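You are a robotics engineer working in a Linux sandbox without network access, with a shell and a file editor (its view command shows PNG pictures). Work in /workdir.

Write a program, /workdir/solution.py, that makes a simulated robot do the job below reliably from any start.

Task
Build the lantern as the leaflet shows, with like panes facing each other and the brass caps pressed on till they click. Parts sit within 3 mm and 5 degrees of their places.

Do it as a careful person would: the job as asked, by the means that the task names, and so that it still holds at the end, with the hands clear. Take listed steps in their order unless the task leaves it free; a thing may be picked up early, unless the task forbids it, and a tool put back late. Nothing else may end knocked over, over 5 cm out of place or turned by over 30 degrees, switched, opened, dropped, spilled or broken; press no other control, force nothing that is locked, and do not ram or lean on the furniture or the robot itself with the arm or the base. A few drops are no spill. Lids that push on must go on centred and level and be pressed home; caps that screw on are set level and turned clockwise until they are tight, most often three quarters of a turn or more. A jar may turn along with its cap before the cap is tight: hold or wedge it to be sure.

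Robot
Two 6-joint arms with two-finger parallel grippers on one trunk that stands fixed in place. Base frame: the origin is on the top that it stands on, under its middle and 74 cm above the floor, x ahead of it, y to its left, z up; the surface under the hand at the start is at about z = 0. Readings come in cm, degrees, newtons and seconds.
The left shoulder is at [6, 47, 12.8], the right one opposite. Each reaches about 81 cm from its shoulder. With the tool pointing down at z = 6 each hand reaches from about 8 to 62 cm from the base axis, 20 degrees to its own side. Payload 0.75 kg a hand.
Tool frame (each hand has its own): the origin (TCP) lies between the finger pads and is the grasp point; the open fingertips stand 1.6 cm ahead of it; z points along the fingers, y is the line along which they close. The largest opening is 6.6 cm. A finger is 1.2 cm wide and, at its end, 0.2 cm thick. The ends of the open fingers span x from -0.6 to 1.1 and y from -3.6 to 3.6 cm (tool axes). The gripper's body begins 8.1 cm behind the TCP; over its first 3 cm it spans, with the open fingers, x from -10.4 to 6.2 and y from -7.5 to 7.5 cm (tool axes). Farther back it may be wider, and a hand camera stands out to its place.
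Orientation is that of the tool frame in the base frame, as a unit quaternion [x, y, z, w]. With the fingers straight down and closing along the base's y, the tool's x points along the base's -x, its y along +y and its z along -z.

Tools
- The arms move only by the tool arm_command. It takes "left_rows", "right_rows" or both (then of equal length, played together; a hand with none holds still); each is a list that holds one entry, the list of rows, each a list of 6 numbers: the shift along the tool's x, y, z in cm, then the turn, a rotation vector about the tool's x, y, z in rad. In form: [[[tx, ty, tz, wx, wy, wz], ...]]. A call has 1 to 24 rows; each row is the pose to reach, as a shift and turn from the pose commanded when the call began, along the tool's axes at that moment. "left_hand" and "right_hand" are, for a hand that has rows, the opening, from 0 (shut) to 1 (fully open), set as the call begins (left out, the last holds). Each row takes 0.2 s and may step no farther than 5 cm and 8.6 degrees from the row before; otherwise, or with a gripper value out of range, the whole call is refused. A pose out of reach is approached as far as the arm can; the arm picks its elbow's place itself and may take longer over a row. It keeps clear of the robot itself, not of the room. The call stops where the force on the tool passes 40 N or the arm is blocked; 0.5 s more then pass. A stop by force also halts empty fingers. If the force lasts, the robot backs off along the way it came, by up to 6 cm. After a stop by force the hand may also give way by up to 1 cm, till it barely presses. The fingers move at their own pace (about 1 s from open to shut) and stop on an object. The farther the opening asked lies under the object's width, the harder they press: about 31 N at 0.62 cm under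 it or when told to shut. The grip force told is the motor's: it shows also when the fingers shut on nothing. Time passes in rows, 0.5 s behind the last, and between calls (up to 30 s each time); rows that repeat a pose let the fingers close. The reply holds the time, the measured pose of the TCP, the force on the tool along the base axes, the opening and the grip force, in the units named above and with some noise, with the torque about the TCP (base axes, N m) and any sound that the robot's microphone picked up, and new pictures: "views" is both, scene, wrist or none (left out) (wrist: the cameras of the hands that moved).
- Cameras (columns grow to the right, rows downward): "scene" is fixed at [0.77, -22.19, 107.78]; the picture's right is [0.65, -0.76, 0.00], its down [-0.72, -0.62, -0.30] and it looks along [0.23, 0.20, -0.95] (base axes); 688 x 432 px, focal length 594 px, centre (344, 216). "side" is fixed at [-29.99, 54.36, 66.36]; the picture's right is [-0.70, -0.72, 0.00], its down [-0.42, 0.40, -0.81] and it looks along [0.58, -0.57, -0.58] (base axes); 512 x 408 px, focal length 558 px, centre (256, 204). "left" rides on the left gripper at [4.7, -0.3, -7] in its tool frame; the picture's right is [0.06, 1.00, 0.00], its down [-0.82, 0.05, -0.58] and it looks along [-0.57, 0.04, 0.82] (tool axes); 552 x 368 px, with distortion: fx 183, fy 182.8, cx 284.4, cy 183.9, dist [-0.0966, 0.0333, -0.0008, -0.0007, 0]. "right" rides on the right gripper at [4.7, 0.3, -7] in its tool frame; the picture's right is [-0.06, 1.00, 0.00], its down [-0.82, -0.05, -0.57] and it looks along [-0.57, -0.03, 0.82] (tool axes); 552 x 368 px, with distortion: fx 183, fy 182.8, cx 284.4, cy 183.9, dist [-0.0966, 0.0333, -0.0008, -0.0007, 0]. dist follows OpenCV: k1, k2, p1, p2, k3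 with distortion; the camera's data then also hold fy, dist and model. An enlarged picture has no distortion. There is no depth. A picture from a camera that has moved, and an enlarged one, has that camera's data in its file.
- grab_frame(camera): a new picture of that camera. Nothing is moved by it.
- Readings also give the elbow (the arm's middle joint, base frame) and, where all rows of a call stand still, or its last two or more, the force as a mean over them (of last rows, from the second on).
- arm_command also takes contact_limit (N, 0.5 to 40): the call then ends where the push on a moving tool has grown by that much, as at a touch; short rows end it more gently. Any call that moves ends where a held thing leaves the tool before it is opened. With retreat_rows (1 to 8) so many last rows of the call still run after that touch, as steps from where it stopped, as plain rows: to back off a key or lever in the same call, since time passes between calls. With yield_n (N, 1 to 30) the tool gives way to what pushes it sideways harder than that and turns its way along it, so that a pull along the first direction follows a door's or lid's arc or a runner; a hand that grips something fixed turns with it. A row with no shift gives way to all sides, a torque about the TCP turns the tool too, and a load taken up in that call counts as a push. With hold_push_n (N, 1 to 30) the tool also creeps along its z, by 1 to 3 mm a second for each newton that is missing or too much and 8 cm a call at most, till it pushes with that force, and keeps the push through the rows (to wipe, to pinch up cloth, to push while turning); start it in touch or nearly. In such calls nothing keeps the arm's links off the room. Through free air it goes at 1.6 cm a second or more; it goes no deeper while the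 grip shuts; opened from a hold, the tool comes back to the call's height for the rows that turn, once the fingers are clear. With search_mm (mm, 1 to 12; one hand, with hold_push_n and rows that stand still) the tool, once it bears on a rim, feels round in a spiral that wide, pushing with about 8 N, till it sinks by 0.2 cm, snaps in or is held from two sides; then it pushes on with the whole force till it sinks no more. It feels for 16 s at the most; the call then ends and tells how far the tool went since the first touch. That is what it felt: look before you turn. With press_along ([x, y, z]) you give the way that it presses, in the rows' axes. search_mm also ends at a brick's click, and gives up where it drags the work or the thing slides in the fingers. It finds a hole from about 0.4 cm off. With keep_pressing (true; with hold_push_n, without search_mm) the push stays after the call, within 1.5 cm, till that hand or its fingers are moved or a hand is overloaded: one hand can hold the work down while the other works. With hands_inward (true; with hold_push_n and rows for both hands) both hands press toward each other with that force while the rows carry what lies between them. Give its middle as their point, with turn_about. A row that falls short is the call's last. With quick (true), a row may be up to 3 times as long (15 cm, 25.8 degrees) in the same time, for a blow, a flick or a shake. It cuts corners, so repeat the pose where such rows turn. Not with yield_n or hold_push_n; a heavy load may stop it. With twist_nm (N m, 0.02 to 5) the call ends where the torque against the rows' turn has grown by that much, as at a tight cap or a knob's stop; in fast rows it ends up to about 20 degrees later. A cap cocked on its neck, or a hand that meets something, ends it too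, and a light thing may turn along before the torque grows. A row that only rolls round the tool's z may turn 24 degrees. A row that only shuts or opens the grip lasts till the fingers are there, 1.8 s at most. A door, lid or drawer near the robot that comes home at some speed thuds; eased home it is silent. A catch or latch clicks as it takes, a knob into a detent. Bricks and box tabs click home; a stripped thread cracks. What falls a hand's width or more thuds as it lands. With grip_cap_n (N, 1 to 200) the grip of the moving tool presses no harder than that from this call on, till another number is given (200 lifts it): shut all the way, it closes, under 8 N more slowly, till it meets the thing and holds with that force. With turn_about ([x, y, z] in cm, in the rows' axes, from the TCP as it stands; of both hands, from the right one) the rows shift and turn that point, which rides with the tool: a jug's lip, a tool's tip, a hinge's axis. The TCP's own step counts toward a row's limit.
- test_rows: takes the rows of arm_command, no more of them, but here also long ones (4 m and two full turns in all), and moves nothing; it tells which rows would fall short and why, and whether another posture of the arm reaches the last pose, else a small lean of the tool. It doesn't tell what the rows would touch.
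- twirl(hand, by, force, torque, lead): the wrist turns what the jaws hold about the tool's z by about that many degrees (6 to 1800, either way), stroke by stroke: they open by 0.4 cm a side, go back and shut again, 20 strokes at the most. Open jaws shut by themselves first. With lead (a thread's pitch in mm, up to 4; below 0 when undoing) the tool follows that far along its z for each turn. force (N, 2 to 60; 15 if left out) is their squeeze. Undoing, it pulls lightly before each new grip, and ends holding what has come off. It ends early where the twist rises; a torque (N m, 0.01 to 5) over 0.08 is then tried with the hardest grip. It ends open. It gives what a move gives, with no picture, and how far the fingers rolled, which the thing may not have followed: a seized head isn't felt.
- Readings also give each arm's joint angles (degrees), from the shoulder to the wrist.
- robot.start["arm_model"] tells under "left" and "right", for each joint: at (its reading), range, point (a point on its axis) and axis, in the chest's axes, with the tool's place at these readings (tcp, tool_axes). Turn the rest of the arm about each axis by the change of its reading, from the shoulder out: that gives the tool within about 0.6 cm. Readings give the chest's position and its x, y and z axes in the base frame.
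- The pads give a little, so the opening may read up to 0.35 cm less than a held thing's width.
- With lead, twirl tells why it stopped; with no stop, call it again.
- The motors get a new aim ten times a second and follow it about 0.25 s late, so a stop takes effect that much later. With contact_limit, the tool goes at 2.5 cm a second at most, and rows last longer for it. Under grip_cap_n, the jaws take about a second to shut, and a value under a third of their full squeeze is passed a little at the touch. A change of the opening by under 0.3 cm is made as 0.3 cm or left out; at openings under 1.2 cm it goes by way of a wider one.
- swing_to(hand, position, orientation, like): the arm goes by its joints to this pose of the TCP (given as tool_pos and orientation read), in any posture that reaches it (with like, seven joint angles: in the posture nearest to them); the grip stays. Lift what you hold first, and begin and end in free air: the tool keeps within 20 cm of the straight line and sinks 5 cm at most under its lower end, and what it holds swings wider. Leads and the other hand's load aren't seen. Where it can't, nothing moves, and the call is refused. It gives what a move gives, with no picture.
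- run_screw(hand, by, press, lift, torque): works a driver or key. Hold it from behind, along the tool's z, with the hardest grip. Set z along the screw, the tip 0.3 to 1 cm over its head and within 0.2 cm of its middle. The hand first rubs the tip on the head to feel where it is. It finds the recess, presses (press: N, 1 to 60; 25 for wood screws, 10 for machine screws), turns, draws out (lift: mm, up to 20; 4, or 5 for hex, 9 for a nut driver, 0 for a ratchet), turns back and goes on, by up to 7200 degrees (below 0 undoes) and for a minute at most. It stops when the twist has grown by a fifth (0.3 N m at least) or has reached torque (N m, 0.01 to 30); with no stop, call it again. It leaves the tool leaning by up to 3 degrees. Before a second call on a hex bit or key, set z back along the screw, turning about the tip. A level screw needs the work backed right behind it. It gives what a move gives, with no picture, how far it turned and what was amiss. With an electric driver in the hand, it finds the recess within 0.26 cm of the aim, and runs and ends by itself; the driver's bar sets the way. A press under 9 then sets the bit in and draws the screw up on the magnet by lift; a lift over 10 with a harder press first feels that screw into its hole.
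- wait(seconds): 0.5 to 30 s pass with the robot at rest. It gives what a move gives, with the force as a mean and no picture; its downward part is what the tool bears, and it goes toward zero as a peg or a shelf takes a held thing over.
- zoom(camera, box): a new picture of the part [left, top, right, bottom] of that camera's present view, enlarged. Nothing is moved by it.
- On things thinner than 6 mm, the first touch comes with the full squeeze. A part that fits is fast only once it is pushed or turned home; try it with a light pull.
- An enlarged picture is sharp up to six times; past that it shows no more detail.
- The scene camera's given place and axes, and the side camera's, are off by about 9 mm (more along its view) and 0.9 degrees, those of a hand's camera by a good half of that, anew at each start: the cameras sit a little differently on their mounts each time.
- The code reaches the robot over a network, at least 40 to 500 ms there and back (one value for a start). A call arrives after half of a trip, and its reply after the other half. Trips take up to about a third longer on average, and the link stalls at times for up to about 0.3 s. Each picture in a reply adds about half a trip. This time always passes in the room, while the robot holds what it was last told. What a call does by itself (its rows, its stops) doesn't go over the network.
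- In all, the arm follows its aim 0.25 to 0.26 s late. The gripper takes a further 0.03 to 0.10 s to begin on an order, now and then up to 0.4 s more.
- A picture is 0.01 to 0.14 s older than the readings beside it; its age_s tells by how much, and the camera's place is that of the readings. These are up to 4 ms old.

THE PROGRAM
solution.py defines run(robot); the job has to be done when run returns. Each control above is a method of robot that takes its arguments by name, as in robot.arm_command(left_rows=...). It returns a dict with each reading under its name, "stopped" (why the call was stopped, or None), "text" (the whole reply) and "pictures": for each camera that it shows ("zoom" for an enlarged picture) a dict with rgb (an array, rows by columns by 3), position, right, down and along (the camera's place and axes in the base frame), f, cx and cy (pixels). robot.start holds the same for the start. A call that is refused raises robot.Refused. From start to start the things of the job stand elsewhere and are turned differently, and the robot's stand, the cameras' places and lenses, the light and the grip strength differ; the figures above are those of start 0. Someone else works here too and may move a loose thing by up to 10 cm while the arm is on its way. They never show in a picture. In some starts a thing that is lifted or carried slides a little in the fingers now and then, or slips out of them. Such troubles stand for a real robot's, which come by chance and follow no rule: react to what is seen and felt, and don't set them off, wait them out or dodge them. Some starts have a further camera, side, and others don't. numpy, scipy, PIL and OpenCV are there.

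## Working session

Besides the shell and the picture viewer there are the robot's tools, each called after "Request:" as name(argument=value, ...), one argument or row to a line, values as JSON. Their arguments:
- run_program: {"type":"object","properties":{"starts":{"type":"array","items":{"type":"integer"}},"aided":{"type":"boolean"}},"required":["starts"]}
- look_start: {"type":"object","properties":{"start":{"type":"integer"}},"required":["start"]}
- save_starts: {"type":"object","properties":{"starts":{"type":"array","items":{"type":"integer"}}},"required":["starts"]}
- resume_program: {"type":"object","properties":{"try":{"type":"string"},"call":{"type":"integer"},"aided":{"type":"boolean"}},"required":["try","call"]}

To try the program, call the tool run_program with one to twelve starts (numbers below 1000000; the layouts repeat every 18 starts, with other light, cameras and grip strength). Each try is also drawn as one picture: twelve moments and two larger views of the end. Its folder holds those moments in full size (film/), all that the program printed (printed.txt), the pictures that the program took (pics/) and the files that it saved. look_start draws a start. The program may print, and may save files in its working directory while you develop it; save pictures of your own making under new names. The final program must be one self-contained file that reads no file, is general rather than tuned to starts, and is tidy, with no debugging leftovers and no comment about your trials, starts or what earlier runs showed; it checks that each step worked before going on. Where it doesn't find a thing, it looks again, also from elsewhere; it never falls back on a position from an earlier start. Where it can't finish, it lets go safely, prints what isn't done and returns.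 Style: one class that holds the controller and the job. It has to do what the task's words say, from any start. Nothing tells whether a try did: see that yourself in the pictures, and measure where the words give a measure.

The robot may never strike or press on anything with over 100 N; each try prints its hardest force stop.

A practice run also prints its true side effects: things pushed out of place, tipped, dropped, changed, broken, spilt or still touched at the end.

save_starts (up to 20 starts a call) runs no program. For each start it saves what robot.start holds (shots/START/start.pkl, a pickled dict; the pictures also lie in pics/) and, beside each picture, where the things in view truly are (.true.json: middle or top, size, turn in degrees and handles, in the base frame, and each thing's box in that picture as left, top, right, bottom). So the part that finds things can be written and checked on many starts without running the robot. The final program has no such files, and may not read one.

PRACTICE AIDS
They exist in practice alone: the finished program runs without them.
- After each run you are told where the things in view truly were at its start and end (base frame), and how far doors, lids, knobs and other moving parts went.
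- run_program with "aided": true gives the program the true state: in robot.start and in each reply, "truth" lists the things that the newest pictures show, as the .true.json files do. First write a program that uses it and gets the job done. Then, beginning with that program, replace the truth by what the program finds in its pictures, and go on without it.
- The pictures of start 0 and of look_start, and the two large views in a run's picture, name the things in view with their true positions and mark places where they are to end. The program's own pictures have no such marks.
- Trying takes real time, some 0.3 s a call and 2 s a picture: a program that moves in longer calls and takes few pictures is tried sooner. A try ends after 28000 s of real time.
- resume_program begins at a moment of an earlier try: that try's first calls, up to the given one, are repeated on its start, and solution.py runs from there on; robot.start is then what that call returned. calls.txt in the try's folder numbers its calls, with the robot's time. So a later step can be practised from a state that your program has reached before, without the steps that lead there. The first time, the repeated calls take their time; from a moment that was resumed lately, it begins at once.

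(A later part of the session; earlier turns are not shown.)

View /workdir/runs/036_start214/ov/042_lid.jpg

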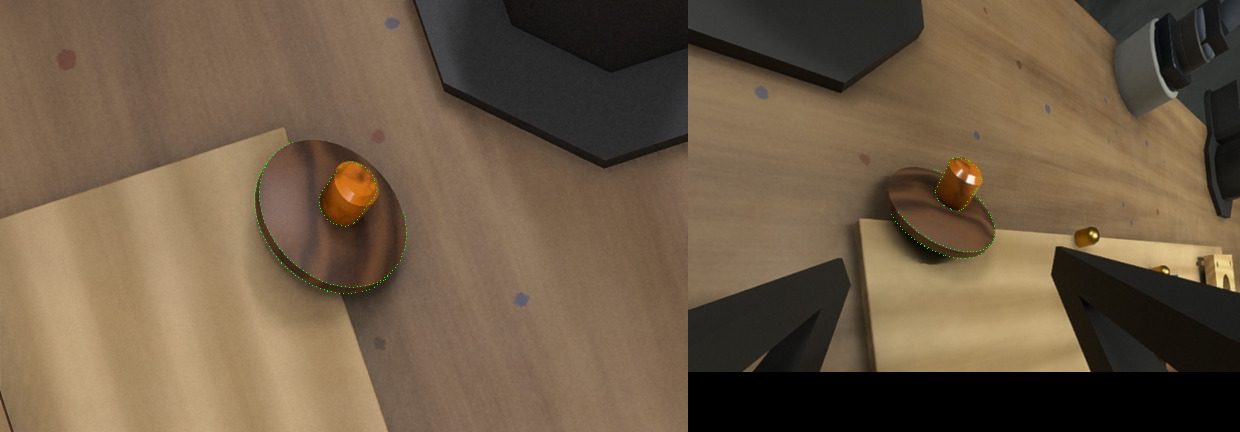

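```bash
cd /workdir && grep -h 'likeliest lid 1 ' runs/0[12]*/log.txt runs/036*/log.txt | awk '{print $5, $7}' | sort -n | tr '\n' ';' | cut -c1-2500; echo; for k in cap candle; do grep -h "likeliest $k 1 " runs/018*/log.txt runs/021*/log.txt runs/036*/log.txt | awk '{printf "%s/%s\n", $5, $7}' | sort -n | awk -F/ '$1>0.35 && $1<0.8' | tr '\n' ' '; echo; done
```

```text
0.04 0.00;0.04 0.00;0.08 0.00;0.10 0.00;0.10 0.00;0.12 0.00;0.13 0.00;0.14 0.00;0.14 0.00;0.14 0.00;0.14 0.00;0.15 0.00;0.16 0.00;0.17 0.00;0.17 0.00;0.28 0.73;0.48 0.85;0.49 0.85;0.52 0.85;0.53 0.82;0.54 0.79;0.54 0.79;0.54 0.79;0.60 0.48;0.60 0.91;0.62 0.97;0.62 0.97;0.73 0.94;0.74 0.65;0.78 0.78;0.80 0.73;0.80 0.73;0.80 0.94;0.82 0.65;0.83 0.96;0.84 0.85;0.84 0.88;0.84 0.96;0.85 0.84;0.85 0.91;0.85 0.91;0.86 0.94;0.89 0.86;0.89 0.91;0.89 0.94;0.90 0.88;0.90 0.98;0.91 0.82;0.91 0.88;0.91 0.94;0.91 0.94;0.91 0.96;0.91 0.98;0.92 0.90;0.92 0.92;0.92 0.94;0.92 0.96;0.93 0.94;0.93 0.94;0.93 0.94;0.93 0.96;0.93 0.96;0.94 0.92;0.94 0.94;0.94 0.96;0.94 0.98;0.95 0.94;0.96 0.92;0.97 0.98;0.98 0.98;

0.37/0.29 0.56/0.93 0.58/0.90 
0.70/0.58 0.71/0.42 0.71/0.42 
```

```bash
cd /workdir && cat dev.py; cat t14.py | head -40; grep -l -E 'likeliest lid 1 score 0\.(4[0-9]|5[0-2]|6[0-9])' runs/*/log.txt; grep -E 'likeliest cap 1 score 0\.(5[0-9]|37)' runs/018*/log.txt runs/021*/log.txt runs/036*/log.txt
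```

```text
import pickle,json,glob,time,sys,os
for f in ('a_geometry','b_kit','c_edges'): exec(open(f'/workdir/src/{f}.py').read())
np.set_printoptions(precision=2,suppress=True,linewidth=200)
def body(kind,T,cov=None): return Record(kind=kind,shape=SHAPES[kind],T=T,prior=T,covariance=cov)
def kit(): return [body('board',np.eye(4)),body('base',at(0,0,1.6)),body('frame',FRAME_REST)]+[body('post',T) for T in POST_RACK]+[body('pane',T) for T in PANE_RACK]
def truths(s):
    th={}
    for f in sorted(glob.glob(f'/workdir/shots/{s}/pics/*.true.json')):
        for t in json.load(open(f))['things']: th[(t['name'],tuple(t['centre']))]=t
    return list(th.values())
def overlay(view,bodies,sc=1,step=4,col=(0,255,0)):
    im=cv2.resize(view.rgb[:,:,::-1],None,fx=sc,fy=sc,interpolation=cv2.INTER_CUBIC)
    for b in bodies:
        p,d=visible_edges(view,b,bodies,step)
        for u in project(view,apply(b.T,p))*sc: im[int(u[1]),int(u[0])]=col
    return im
def tile(ims,cols):
    h=max(i.shape[0] for i in ims); w=max(i.shape[1] for i in ims)
    out=np.zeros((h*((len(ims)+cols-1)//cols),w*cols,3),np.uint8)
    for k,i in enumerate(ims): out[k//cols*h:k//cols*h+i.shape[0],k%cols*w:k%cols*w+i.shape[1]]=i
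    return out
exec(open('mock.py').read())
import re
out=pickle.load(open('runs/019_start7/probe.pkl','rb'))
S=pose(None,SHOULDER*(1,-1,1))
def parts(q,w=6.6):
    L=[S@T for T in link_poses(1,q)]
    return [Record(shape=s,T=T) for s,T in zip(LINK_SHAPES,L)]+[Record(shape=s,T=L[3]@at(0,side*w/2,0)) for s,side in zip(FINGERS,(-1,1))]
sol=[Record(shape=shape([s],grain=1),T=np.eye(4)) for s in FIXED_ROBOT.solids]
def gaps(q):
    p=parts(q)
    return [min(gap_between(a,b,15) for a in A) for A,b in ((p[3:4],sol[0]),(p[3:4],sol[1]),(p[4:],sol[0]),(p[4:],sol[1]),(p[2:3],sol[1]),(p[3:],sol[2]),(p[3:4],p[0]),(p[4:],p[0]),(p[3:],p[1]))]
fail=[];ok=[]
for kind,q,t in out:
    m=re.search(r'\(row (\d+): ([^;]*)',t)
    if m and 'body' in m[2]:
        k=int(m[1])-1; fail.append([kind,*gaps(q[k]),q[k][2]]); 
        if k>0: ok.append([kind,*gaps(q[k-1]),q[k-1][2]])
    elif not m: ok.append([kind,*gaps(q[-1]),q[-1][2]])
fail,ok=np.array(fail),np.array(ok)
names='hand-foot hand-pole fing-foot fing-pole fore-pole plate hand-turret fing-turret upper'.split()
for kind in (0,1):
    F=fail[fail[:,0]==kind][:,1:-1]; O=ok[ok[:,0]==kind][:,1:-1]
    print('kind',kind,len(F),len(O))
    for j,n in enumerate(names):
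        f=F[F.argmin(1)==j,j]; o=O[O.argmin(1)==j,j]
        if len(f): print('  ',n,len(f),'fail pct',np.percentile(f,[0,25,50,75,90,100]).round(1),'ok pct',np.percentile(o,[0,25,50]).round(1) if len(o) else '')
pickle.dump((fail,ok),open('v/probe.pkl','wb'))
S_=[];Y=[];Q=[]
for kind,q,t in out:
    if not kind: continue
    m=re.search(r'\(row (\d+): ([^;]*)',t)
    def pts(q): 
        P=np.vstack([apply(b.T,b.shape.points) for b in parts(q)[3:]])-(6,-47,0); return np.c_[np.hypot(P[:,0],P[:,1]),P[:,2]]
    if m and 'body' in m[2]:
        k=int(m[1])-1; S_.append(pts(q[k])); Y.append(1); Q.append(q[k])
        if k>1: S_.append(pts(q[k-2])); Y.append(0); Q.append(q[k-2])
    elif not m: S_.append(pts(q[-1])); Y.append(0); Q.append(q[-1])
Y=np.array(Y);Q=np.array(Q)
res=[]
for r in np.arange(6,16,1.):
runs/018_start116/log.txt
runs/036_start209/log.txt
runs/036_start214/log.txt
runs/036_start219/log.txt:   likeliest cap 1 score 0.37 tint 0.29 [25.76 38.06  1.11] [-0.86 -0.51  0.01] ['scene', 'side', 'left']
runs/036_start219/log.txt:   likeliest cap 1 score 0.56 tint 0.93 [ 16.65 -26.01   0.75] [ 0.2  -0.98  0.04] ['scene', 'side', 'right']
runs/036_start219/log.txt:   likeliest cap 1 score 0.58 tint 0.90 [ 16.64 -26.01   0.77] [ 0.21 -0.98  0.05] ['scene', 'side', 'right']
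```

```bash
cd /workdir && cat mock.py; grep -E 'likeliest (lid|cap)|<search>|<examine>|truth cap|FIT|<take>' runs/036_start219/log.txt | cut -c1-160 | head -60;  grep -E 'likeliest lid' runs/036_start209/log.txt
```

```text
# kinematic stand-in for the robot, for planner tests
import pickle,json,glob,time,sys,os
src=''.join(open(f).read() for f in sorted(glob.glob('/workdir/src/[a-y]_*.py')))
exec(compile(src,'built','exec')); open('/tmp/built.py','w').write(src)
np.set_printoptions(precision=2,suppress=True,linewidth=200)
def truths(s):
    th={}
    for f in sorted(glob.glob(f'/workdir/shots/{s}/pics/*.true.json')):
        for t in json.load(open(f))['things']: th[(t['name'],tuple(t['centre']))]=t
    return list(th.values())
def overlay(view,bodies,sc=1,step=4,col=(0,255,0),im=None):
    if im is None: im=cv2.resize(view.rgb[:,:,::-1],None,fx=sc,fy=sc,interpolation=cv2.INTER_CUBIC)
    for b in bodies:
        p,d=visible_edges(view,b,bodies,step)
        for u in project(view,apply(b.T,p))*sc: im[int(u[1]),int(u[0])]=col
    return im
def tile(ims,cols):
    h=max(i.shape[0] for i in ims); w=max(i.shape[1] for i in ims)
    out=np.zeros((h*((len(ims)+cols-1)//cols),w*cols,3),np.uint8)
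    for k,i in enumerate(ims): out[k//cols*h:k//cols*h+i.shape[0],k%cols*w:k%cols*w+i.shape[1]]=i
    return out
def deg6(o): return np.r_[o[:3],np.degrees(o[3:])]
def fatten(v):
    v.image=cv2.GaussianBlur(np.sqrt(v.rgb.astype(np.float32)+4),(0,0),0.7); v.maps={}; return v
def builder(s):
    return LanternBuilder(Record(start=pickle.load(open(f'/workdir/shots/{s%18}/start.pkl','rb'))))
def loose(s):
    th=truths(s%18); b=np.array([t for t in th if t['name']=='lantern base'][0]['centre'])*[1,1,0]
    L=[Record(kind=t['name'].split()[-1],c=np.array(t['centre'])-b,tilt=t['tilt'],yaw=t['yaw']) for t in th if t['name'] in('battery candle','brass cap','lantern lid')]
    if s%18==15: L.append(Record(kind='cap',c=np.array([44.4,-32.7,1.0])-b,tilt=0,yaw=0))
    return L
   likeliest lid 13 score 0.93 tint 0.90 [-10.   -27.41   3.47] [0. 0. 1.] ['scene', 'side', 'right']
   likeliest lid 1 score 0.92 tint 0.90 [-10.   -27.41   3.47] [0. 0. 1.] ['scene', 'side', 'right']
  <examine> t=100..108 cpu 4.9 -> True
  <search> t=100..108 cpu 5.2 -> True
  <examine> t=108..120 cpu 4.4 -> True
  <search> t=108..120 cpu 4.8 -> True
   likeliest cap 13 score 1.09 tint 0.96 [-11.71  -0.31   2.51] [-0.01 -0.01  1.  ] ['scene', 'side', 'right']
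   likeliest cap 1 score 1.09 tint 0.96 [-11.72  -0.31   2.51] [-0.01 -0.01  1.  ] ['scene', 'side', 'right']
  <examine> t=120..128 cpu 3.4 -> True
  <search> t=120..128 cpu 3.7 -> True
   likeliest cap 26 score 1.03 tint 0.94 [13.86 -8.99  2.31] [-0.  0.  1.] ['right', 'left']
   likeliest cap 1 score 1.03 tint 0.94 [13.86 -8.97  2.29] [-0.01  0.    1.  ] ['right', 'left']
  <examine> t=128..142 cpu 4.1 -> True
  <search> t=128..142 cpu 4.4 -> True
   likeliest cap 13 score 0.83 tint 0.98 [ 16.75 -25.89   0.67] [ 0.17 -0.98  0.03] ['right', 'left']
   likeliest cap 1 score 0.83 tint 0.98 [ 16.76 -25.89   0.67] [ 0.18 -0.98  0.03] ['right', 'left']
  <examine> t=142..153 cpu 2.8 -> True
  <search> t=142..153 cpu 3.1 -> True
   likeliest cap 13 score 0.92 tint 0.88 [  9.4  -45.38   0.95] [0.01 1.   0.05] ['scene', 'right']
   likeliest cap 1 score 0.93 tint 0.88 [  9.4  -45.39   0.95] [0.01 1.   0.06] ['scene', 'right']
  <examine> t=153..158 cpu 2.8 -> True
  <search> t=153..158 cpu 3.1 -> True
FIT candle [-18.4  -17.4    0.09] ('right', np.float64(0.29), array([ 0.,  0., -1.]), array([-0.82, -0.57, -0.  ]))
  <take> t=158..176 cpu 0.8 -> True
FIT post [ 8.5 36.   3.2] None
  <take> t=210..232 cpu 0.7 -> True
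FIT post [ 8.46 35.99  3.23] ('left', np.float64(1.13), array([ 0.  ,  0.72, -0.69]), array([-0.  , -0.69, -0.72]))
  <take> t=269..282 cpu 0.8 -> True
FIT post [ 8.5 16.5  3.2] ('right', np.float64(2.4), array([ 0.87,  0.  , -0.5 ]), array([-0.5 ,  0.  , -0.87]))
  <take> t=332..366 cpu 1.3 -> True
FIT post [ 8.5 23.   3.2] ('left', np.float64(0.39), array([ 0.47,  0.  , -0.88]), array([-0.88,  0.  , -0.47]))
  <take> t=402..423 cpu 0.6 -> True
FIT post [ 8.5 29.5  3.2] ('left', np.float64(0.11), array([-0.  , -0.26, -0.97]), array([ 0.  ,  0.97, -0.26]))
  <take> t=452..470 cpu 0.7 -> True
FIT pane [  7.5 -16.5   1.4] ('right', np.float64(0.45), array([ 0.47,  0.  , -0.88]), array([-0.88,  0.  , -0.47]))
  <take> t=497..514 cpu 0.9 -> True
FIT pane [  7.5 -22.7   1.4] ('right', np.float64(0.13), array([ 0.26,  0.  , -0.97]), array([-0.97,  0.  , -0.26]))
  <take> t=554..565 cpu 0.6 -> True
FIT pane [  7.5 -28.9   1.4] ('right', np.float64(0.0), array([ 0.,  0., -1.]), array([-1.,  0., -0.]))
  <take> t=602..616 cpu 0.7 -> True
FIT pane [  7.5 -35.1   1.4] ('right', np.float64(0.0), array([ 0.,  0., -1.]), array([-1.,  0., -0.]))
  <take> t=642..652 cpu 0.4 -> True
FIT frame [-5.5 28.   2.3] ('left', np.float64(1.2), array([ 0.  ,  0.47, -0.88]), array([-0.  , -0.88, -0.47]))
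  <take> t=680..700 cpu 1.3 -> True
FIT cap [13.87 -8.97  1.29] ('right', np.float64(1.0), array([ 0., -0., -1.]), array([-0.69,  0.72, -0.  ]))
      truth cap [21.8 -8.3  2.4] yaw 104.0 tilt 0 | est [13.5  -8.87  2.28] yaw 0.6 tilt 0.7
  <take> t=734..771 cpu 2.0 -> False
   likeliest cap 1 score 0.14 tint 0.00 [14.26 -9.24  2.18] [-0.01  0.01  1.  ] ['side', 'right']
   likeliest cap 1 score 0.14 tint 0.00 [14.27 -9.27  2.14] [-0.01  0.01  1.  ] ['side', 'right']
  <examine> t=771..778 cpu 2.3 -> False
   likeliest cap 13 score 0.33 tint 0.27 [25.74 38.06  1.09] [-0.86 -0.51  0.02] ['scene', 'side', 'left']
   likeliest cap 1 score 0.37 tint 0.29 [25.76 38.06  1.11] [-0.86 -0.51  0.01] ['scene', 'side', 'left']
  <examine> t=792..800 cpu 3.8 -> False
   likeliest cap 13 score 1.08 tint 0.93 [10.84 -4.23  2.48] [ 0.   -0.01  1.  ] ['side', 'right']
   likeliest cap 1 score 1.08 tint 0.91 [10.83 -4.23  2.48] [ 0.   -0.02  1.  ] ['side', 'right']
  <examine> t=800..808 cpu 3.3 -> True
  <search> t=771..808 cpu 12.9 -> True
FIT cap [10.83 -4.21  1.48] ('right', np.float64(2.35), array([-0.16,  0.59, -0.79]), array([ 0.2 , -0.76, -0.62]))
      truth cap [21.8 -8.3  2.4] yaw 104.0 tilt 0 | est [10.81 -4.27  2.45] yaw -0.8 tilt 1.1
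  <take> t=808..822 cpu 0.7 -> True
   likeliest lid 13 score 0.61 tint 0.48 [-19.8 -11.6   2.5] [-0.02  0.    1.  ] ['scene', 'right']
   likeliest lid 1 score 0.60 tint 0.48 [-19.8  -11.6    2.48] [-0.02  0.01  1.  ] ['scene', 'right']
   likeliest lid 18 score 0.13 tint 0.00 [-18.14  -9.08   2.1 ] [-0.01  0.    1.  ] ['scene', 'side', 'right']
   likeliest lid 1 score 0.14 tint 0.00 [-18.17  -9.06   2.  ] [-0.02 -0.02  1.  ] ['scene', 'side', 'right']
   likeliest lid 13 score 0.15 tint 0.03 [-0.41  1.42  7.5 ] [-0.56 -0.2   0.8 ] ['scene', 'left']
   likeliest lid 1 score 0.16 tint 0.00 [-0.42  1.41  7.54] [-0.58 -0.21  0.79] ['scene', 'left']
   likeliest lid 13 score 0.13 tint 0.00 [-18.03 -13.51   2.7 ] [ 0.2  -0.3   0.93] ['side', 'right']
   likeliest lid 1 score 0.10 tint 0.00 [-17.98 -13.4    2.65] [ 0.2  -0.33  0.92] ['side', 'right']
   likeliest lid 19 score 0.17 tint 0.00 [4.2  3.15 7.1 ] [-0.46 -0.01  0.89] ['scene', 'left']
   likeliest lid 1 score 0.17 tint 0.00 [4.2  3.08 7.17] [-0.45 -0.05  0.89] ['scene', 'left']
   likeliest lid 13 score 0.91 tint 0.94 [-21.61  -2.69   2.19] [-0.    0.02  1.  ] ['scene', 'right']
   likeliest lid 1 score 0.91 tint 0.94 [-21.63  -2.67   2.14] [-0.01  0.01  1.  ] ['scene', 'right']
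```

```bash
cd /workdir && grep -l 'left the tool' runs/*/log.txt | while read f; do echo "== $f"; grep -E '^FIT|left the tool|heard: (thud|clat)' $f | grep -B1 'left the tool' | cut -c1-130; done; grep -E 'likeliest pane|truth pane' runs/036_start216/log.txt | tail -22 | cut -c1-170
```

```text
== runs/015_start17/log.txt
FIT pane [  7.5 -35.1   1.4] ('right', np.float64(0.0), array([ 0.,  0., -1.]), array([-1.,  0., -0.]))
  !! t=1134 stopped in row 5 (right hand): the held thing left the tool; the commanded pose is now the measured one ['stopped in r
== runs/018_start117/log.txt
FIT lid [ -4.02 -34.93   1.36] ('right', np.float64(0.08), array([ 0., -0., -1.]), array([-0.43,  0.9 , -0.  ]))
  !! t=973 stopped in row 12 (right hand): the held thing left the tool; the commanded pose is now the measured one ['heard: thud'
== runs/018_start119/log.txt
FIT cap [  2.83 -10.12   1.57] ('right', np.float64(1.62), array([ 0.02,  0.47, -0.88]), array([0.04, 0.88, 0.47]))
  !! t=890 stopped in row 6 (right hand): the held thing left the tool; the commanded pose is now the measured one ['stopped in ro
== runs/029_start119/log.txt
FIT cap [ 5.04 -4.91 16.29] ('right', np.float64(0.76), array([ 0.,  0., -1.]), array([-1.  , -0.06, -0.  ]))
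  !! t=854 stopped in row 6 (right hand): the held thing left the tool; the commanded pose is now the measured one ['stopped in ro
== runs/036_start216/log.txt
FIT pane [  7.5 -22.7   1.4] ('right', np.float64(0.22), array([ 0.26,  0.  , -0.97]), array([-0.97,  0.  , -0.26]))
  !! t=660 stopped in row 5 (right hand): the held thing left the tool; the commanded pose is now the measured one ['stopped in ro
== runs/036_start217/log.txt
FIT frame [-5.5 28.   2.3] ('left', np.float64(0.67), array([-0.,  0., -1.]), array([ 1., -0., -0.]))
  !! t=888 stopped in row 9 (left hand): the held thing left the tool; the commanded pose is now the measured one ['stopped in row
== runs/036_start220/log.txt
FIT pane [  7.5 -35.1   1.4] ('right', np.float64(0.11), array([ 0.26,  0.  , -0.97]), array([-0.97,  0.  , -0.26]))
  !! t=715 stopped in row 9 (right hand): the held thing left the tool; the commanded pose is now the measured one ['stopped in ro
   likeliest pane 24 score 0.35 tint 0.00 [  8.37 -18.05   3.25] [ 0.99  0.01 -0.12] ['right', 'left']
   likeliest pane 1 score 0.31 tint 0.00 [  8.29 -18.05   3.04] [ 0.99  0.01 -0.16] ['right', 'left']
   likeliest pane 24 score 0.40 tint 0.39 [  5.69 -22.09   3.06] [ 0.03  1.   -0.05] ['right', 'left']
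   likeliest pane 1 score 0.47 tint 0.47 [  5.71 -22.05   2.96] [ 0.02  1.   -0.04] ['right', 'left']
   likeliest pane 22 score 0.44 tint 0.21 [  7.   -20.98   3.15] [-1.   -0.01 -0.01] ['right', 'left']
   likeliest pane 1 score 0.30 tint 0.32 [  6.86 -20.97   3.1 ] [-0.98  0.   -0.2 ] ['right', 'left']
   likeliest pane 24 score 0.49 tint 0.63 [  7.17 -25.59   3.63] [ 0.46 -0.84 -0.29] ['right', 'left']
   likeliest pane 1 score 0.49 tint 0.60 [  7.21 -25.56   3.6 ] [ 0.46 -0.84 -0.3 ] ['right', 'left']
   likeliest pane 24 score 0.31 tint 0.07 [  7.01 -19.07   2.83] [ 0.97 -0.    0.24] ['right', 'left']
   likeliest pane 1 score 0.31 tint 0.07 [  7.03 -19.04   2.76] [ 0.97 -0.    0.24] ['right', 'left']
   likeliest pane 24 score 0.14 tint 0.24 [  0.05 -23.1    3.9 ] [-0.93  0.31 -0.2 ] ['scene', 'right']
   likeliest pane 1 score 0.13 tint 0.24 [  0.06 -23.15   3.85] [-0.93  0.32 -0.19] ['scene', 'right']
   likeliest pane 24 score 0.36 tint 0.39 [  6.39 -21.51   3.26] [-0.03 -1.    0.05] ['right', 'left']
   likeliest pane 1 score 0.36 tint 0.41 [  6.26 -21.49   3.14] [-0.02 -1.    0.04] ['right', 'left']
   likeliest pane 24 score 0.43 tint 0.00 [  8.72 -22.2    1.77] [1.   0.   0.06] ['right', 'left']
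   likeliest pane 1 score 0.44 tint 0.00 [  8.62 -22.22   1.82] [0.99 0.   0.14] ['right', 'left']
   likeliest pane 24 score 0.34 tint 0.35 [  4.96 -20.96   3.91] [-0.99  0.    0.16] ['scene', 'right']
   likeliest pane 1 score 0.17 tint 0.36 [  5.08 -21.06   3.84] [-0.96  0.    0.27] ['scene', 'right']
   likeliest pane 20 score 0.53 tint 0.72 [  6.57 -26.63   3.18] [-1.    0.   -0.08] ['right', 'left']
   likeliest pane 1 score 0.50 tint 0.65 [  6.51 -26.63   3.04] [-1.    0.   -0.02] ['right', 'left']
   likeliest pane 24 score 0.17 tint 0.00 [ 18.84 -30.79   1.7 ] [ 0.  1. -0.] ['scene', 'side', 'right']
   likeliest pane 1 score 0.17 tint 0.00 [ 18.81 -30.84   1.76] [0.02 1.   0.01] ['scene', 'side', 'right']
```

View /workdir/runs/036_start216/film.png

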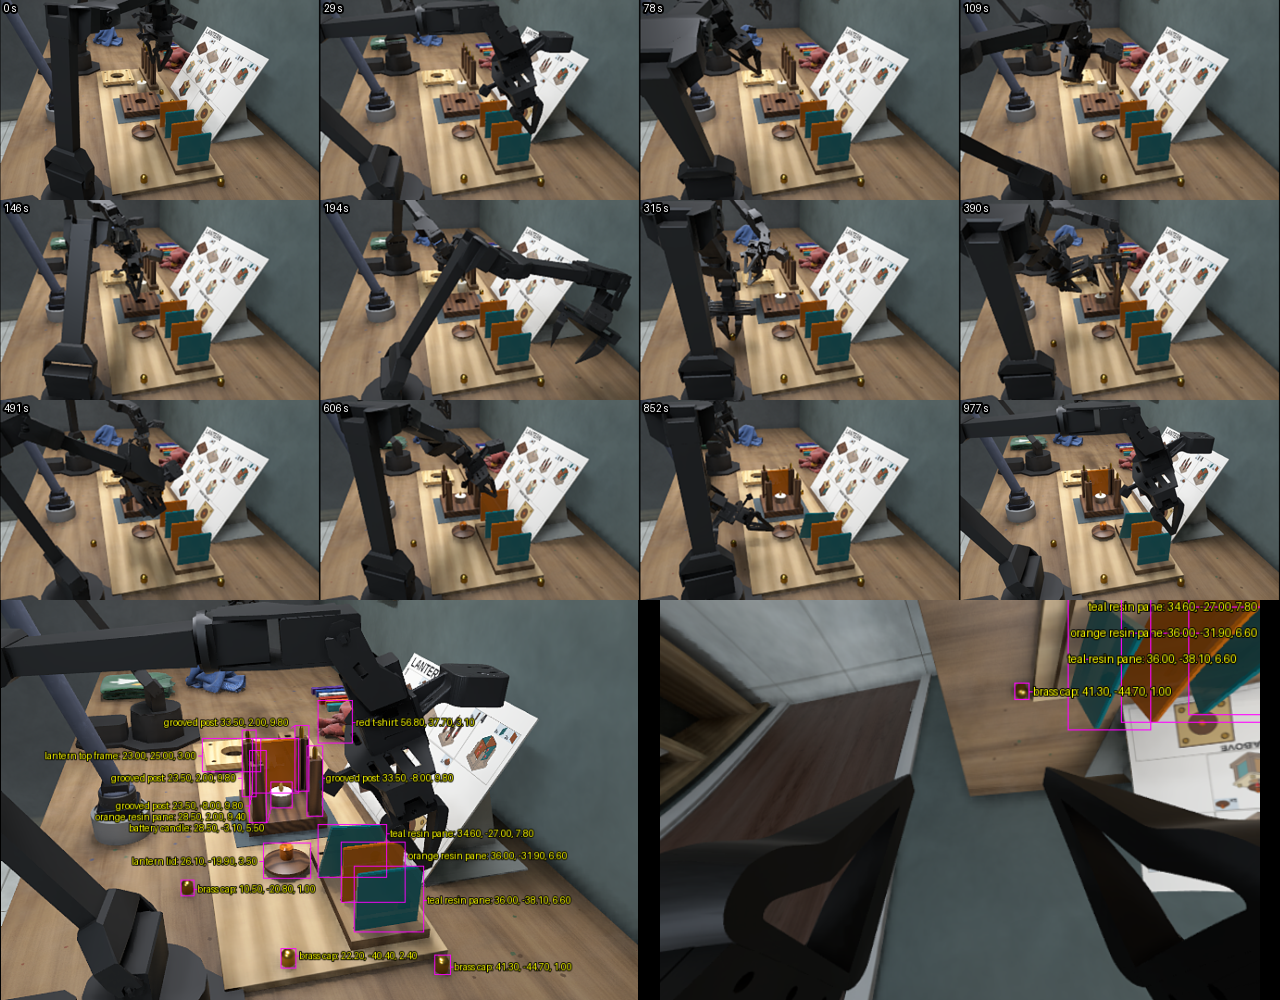

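```bash
cd /workdir && f() { awk -v a=$2 -v b=$3 '{ if (match($0,/t=[0-9]+/)) t=substr($0,RSTART+2,RLENGTH-2)+0; if (t>=a && t<=b) print }' runs/036_start$1/log.txt | grep -v '^STATE' | sed -E 's/np.float64//; s/array//g; s/ +/ /g' | cut -c1-190; }; echo 215; f 215 1150 1182; echo 217; f 217 277 357; echo 209; f 209 575 592 | tail -8;  echo 212; f 212 850 862 | tail -8
```

```text
215
FIT cap [-14.53 -19.97 0.98] ('right', (2.93), ([-0. , -0.72, -0.69]), ([-0. , -0.69, 0.72]))
 <travel> t=1153..1173 cpu 1.5 -> True
 [136] t=1173 right 0.58/329 d0.20 | cap 0.70/36 [-0.19 0.13 -0.03 -0.04 0.3 -0.26]
 truth cap [-15.5 -20. 0.9] yaw -89.0 tilt 89 | est [-15.71 -19.9 0.92] yaw -86.4 tilt 91.1
 inspect cap 0.70 0.92
 <settle> t=1173..1175 cpu 0.0 -> 0.07716251880318267
 <settle> t=1175..1178 cpu 0.0 -> 0.23820604538302503
 !! t=1179 stopped in row 1 (right hand): the force on the tool passed its limit at 50 N (the readings are from after the stop); the commanded pose is now the measured one ['stopped in row 1
 shut 3.51
 <take> t=1153..1182 cpu 2.1 -> False
 <post_hand> t=1182..1185 cpu 0.7 -> True
 <examine> t=1182..1185 cpu 1.6 -> True
 <search> t=1182..1185 cpu 1.6 -> True
FIT cap [-14.48 -20.07 0.85] ('right', (3.34), ([ 0. , -0.87, -0.5 ]), ([-0. , 0.5 , -0.87]))
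 <fit> t=1153..1234 cpu 11.4 -> True
217
 <travel> t=277..290 cpu 1.0 -> True
 <post_hand> t=290..300 cpu 1.4 -> True
 [60] t=300 left 0.65/426 d0.05 right 0.63/592 d0.12 | post 0.66/614 [ 0.24 0.25 0.01 0.77 -0.99 0.8 ] base 0.69/178 [-0.01 -0.01 -0. 0. 0. 0.13]
 truth post [ 4.9 -5.1 12.7] yaw 91.0 tilt 0 | est [ 5.03 -5.01 12.63] yaw -179.4 tilt 1.0
 <settle> t=300..304 cpu 0.0 -> 0.0548120496796737
 <settle> t=304..306 cpu 0.0 -> 0.1466770592989504
 [61] t=306 left 0.65/385 d0.06 right 0.62/581 d0.12 | post 0.66/636 [ 0. -0.04 -0.02 -0.06 0.01 0.04] base 0.69/171 [ 0. -0.02 -0. 0. 0. 0.08]
 truth post [ 5. -5. 12.] yaw 91.0 tilt 1 | est [ 5.04 -4.95 11.91] yaw -179.5 tilt 0.2
 <settle> t=306..309 cpu 0.0 -> 0.03698914365359199
 entered [ 0.02 -0.32 -0.11] [ 8.3 -13.9 7.4]
 <settle> t=313..314 cpu 0.0 -> 0.09871341693977088
 [62] t=314 left 0.66/403 d0.07 right 0.62/591 d0.12 | post 0.66/638 [-0.01 0.2 0.02 1.31 0.19 0.07] base 0.73/171 [-0. -0.01 -0. 0. 0. -0.07]
 truth post [ 5. -5. 12.3] yaw 90.0 tilt 1 | est [ 5.04 -4.96 12.23] yaw -179.8 tilt 1.1
 <settle> t=314..317 cpu 0.0 -> 0.03846030278981269
 entered [ 0.06 -0.5 -0.19] [ 8.1 -12.4 15. ]
 <settle> t=320..322 cpu 0.0 -> 0.11898337316385359
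 [63] t=322 left 0.60/431 d0.06 right 0.61/573 d0.12 | post 0.63/709 [-0.07 0.48 0.08 3.27 0.27 0.01] base 0.68/131 [ 0.02 0. -0. 0. 0. -0.04]
 truth post [ 4.8 -4.9 12.1] yaw 90.0 tilt 2 | est [ 4.86 -4.86 12.02] yaw -179.7 tilt 3.0
 <settle> t=322..328 cpu 0.0 -> 0.04135092704082807
 entered [-0.12 -0.58 -0.16] [ 7.7 -13.3 14.5]
 <settle> t=331..334 cpu 0.0 -> 0.029832380105826187
 [64] t=334 left 0.58/464 d0.08 right 0.63/579 d0.08 | post 0.62/713 [ 0.06 0.36 0.04 2.49 -0.29 0.01] base 0.66/133 [-0. -0.09 -0. 0. 0. 0.02]
 truth post [ 5. -5. 12.2] yaw 90.0 tilt 2 | est [ 5.1 -4.98 12.08] yaw 179.8 tilt 2.3
 <settle> t=334..338 cpu 0.0 -> 0.04383610683399315
 entered [ 0.1 -0.56 -0.17] [ 6.9 -11.1 13.6]
 <settle> t=341..342 cpu 0.0 -> 0.09107950862281138
 [65] t=342 left 0.59/391 d0.09 right 0.63/581 d0.06 | post 0.64/661 [-0.04 0.35 0.05 2.51 0.23 0.06] base 0.68/145 [-0.01 -0.08 -0. 0. 0. 0.03]
 truth post [ 4.9 -4.8 12.2] yaw 90.0 tilt 3 | est [ 5.05 -4.83 12.12] yaw -179.8 tilt 2.4
 <settle> t=342..345 cpu 0.0 -> 0.0347592050505846
 entered [ 0.05 -0.41 -0.19] [ 6.4 -9.3 12.8]
 <settle> t=348..350 cpu 0.0 -> 0.09816898571350074
 [66] t=350 left 0.62/405 d0.06 right 0.64/579 d0.07 | post 0.65/677 [-0. 0.27 0.1 2.36 -0.04 -0.07] base 0.72/134 [ 0. -0.03 -0. 0. 0. 0.1 ]
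 truth post [ 4.8 -5.1 12.3] yaw 90.0 tilt 2 | est [ 4.91 -5.11 12.22] yaw -179.9 tilt 2.2
 <settle> t=350..354 cpu 0.0 -> 0.045868270338166865
 entered [-0.17 -0.47 -0.17] [ 9.1 -10.6 13.8]
 <put> t=277..357 cpu 9.3 -> False
 <travel> t=357..372 cpu 1.6 -> True
 <put> t=357..390 cpu 6.8 -> True
209
 [106] t=589 left 0.64/1027 d0.06 right 0.67/877 d0.14 | pane 0.61/74 [-0.02 0.01 0.35 0.04 -0.13 0.59] base 0.60/181 [-0.04 0.01 0. 0. 0. 0.01] post 0.68/240 [ 0. 0. -0.01 0.01 0.04 -0.44] 
 truth pane [4.9 0. 9.4] yaw 90.0 tilt 0 | est [4.96 0.04 9.74] yaw 90.5 tilt 0.1
 sits pane 0.61 [-0.02 0.01 0.34 0.04 -0.13 0.34]
 <sits> t=589..589 cpu 1.1 -> False
 <post_hand> t=589..595 cpu 0.8 -> True
 <examine> t=589..595 cpu 2.8 -> True
 <search> t=589..595 cpu 2.8 -> True
FIT pane [5.37 0.05 4.06] ('right', (0.6), ([ 0.47, 0. , -0.88]), ([0.88, 0. , 0.47]))
212
 down [-0.01 0.04 -0.08] [ 4.2 10.1 16.2]
 [97] t=859 left 0.68/1018 d0.18 right 0.64/878 d0.06 | pane 0.69/132 [0.01 0.04 0.37 0.46 0.05 0.04] base 0.64/57 [ 0.01 0. -0. -0. -0. 0.12] post 0.72/269 [ 0.01 -0.03 0. 0.31 -0. -0.16] p
 truth pane [ 0.1 -4.9 9.4] yaw 0.0 tilt 0 | est [ 0.02 -4.87 9.77] yaw -0.3 tilt 0.5
 sits pane 0.69 [ 0.02 0.11 0.37 0.46 0.05 -0.14]
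 <sits> t=859..859 cpu 1.2 -> False
 <post_hand> t=859..865 cpu 0.6 -> True
 <examine> t=859..869 cpu 2.6 -> True
 <search> t=859..869 cpu 2.6 -> True
```

```bash
cd /workdir; ls; wc -l src/*.py; cat build.sh
```

```text
__pycache__
build.sh
dev.py
dump.py
ed.py
ev.sh
ex1.py
ex2.py
ex3.py
ex4.py
exlib.py
fitk.py
fr.py
geo0.py
kin0.py
lg.sh
meas.py
mock.py
pics
pnp1.py
pv.py
runs
sheet.py
shots
solution.py
src
start0
t1.py
t10.py
t11.py
t12.py
t13.py
t14.py
t2.py
t3.py
t4.py
t5.py
t6.py
t7.py
t8.py
t9.py
v
vis0.py
x1.py
x10.py
x2.py
x3.py
x4.py
x5.py
x6.py
x7.py
x8.py
x9.py
   202 src/a_geometry.py
   102 src/b_kit.py
   228 src/c_edges.py
   136 src/d_arm.py
   260 src/e_control.py
   210 src/f_looking.py
   137 src/g_finding.py
   119 src/h_planning.py
   238 src/i_handling.py
   208 src/j_job.py
     4 src/y_run.py
   140 src/z_debug.py
  1984 total
#!/bin/bash
# build.sh [experiment file]: dev build; build.sh final: the clean program
cd /workdir
if [ "$1" = final ]; then cat src/[a-y]_*.py | grep -v '#D$' > solution.py; else cat src/[a-y]_*.py src/z_debug.py $1 > solution.py; fi
python3 -m py_compile solution.py && wc -l solution.py
```

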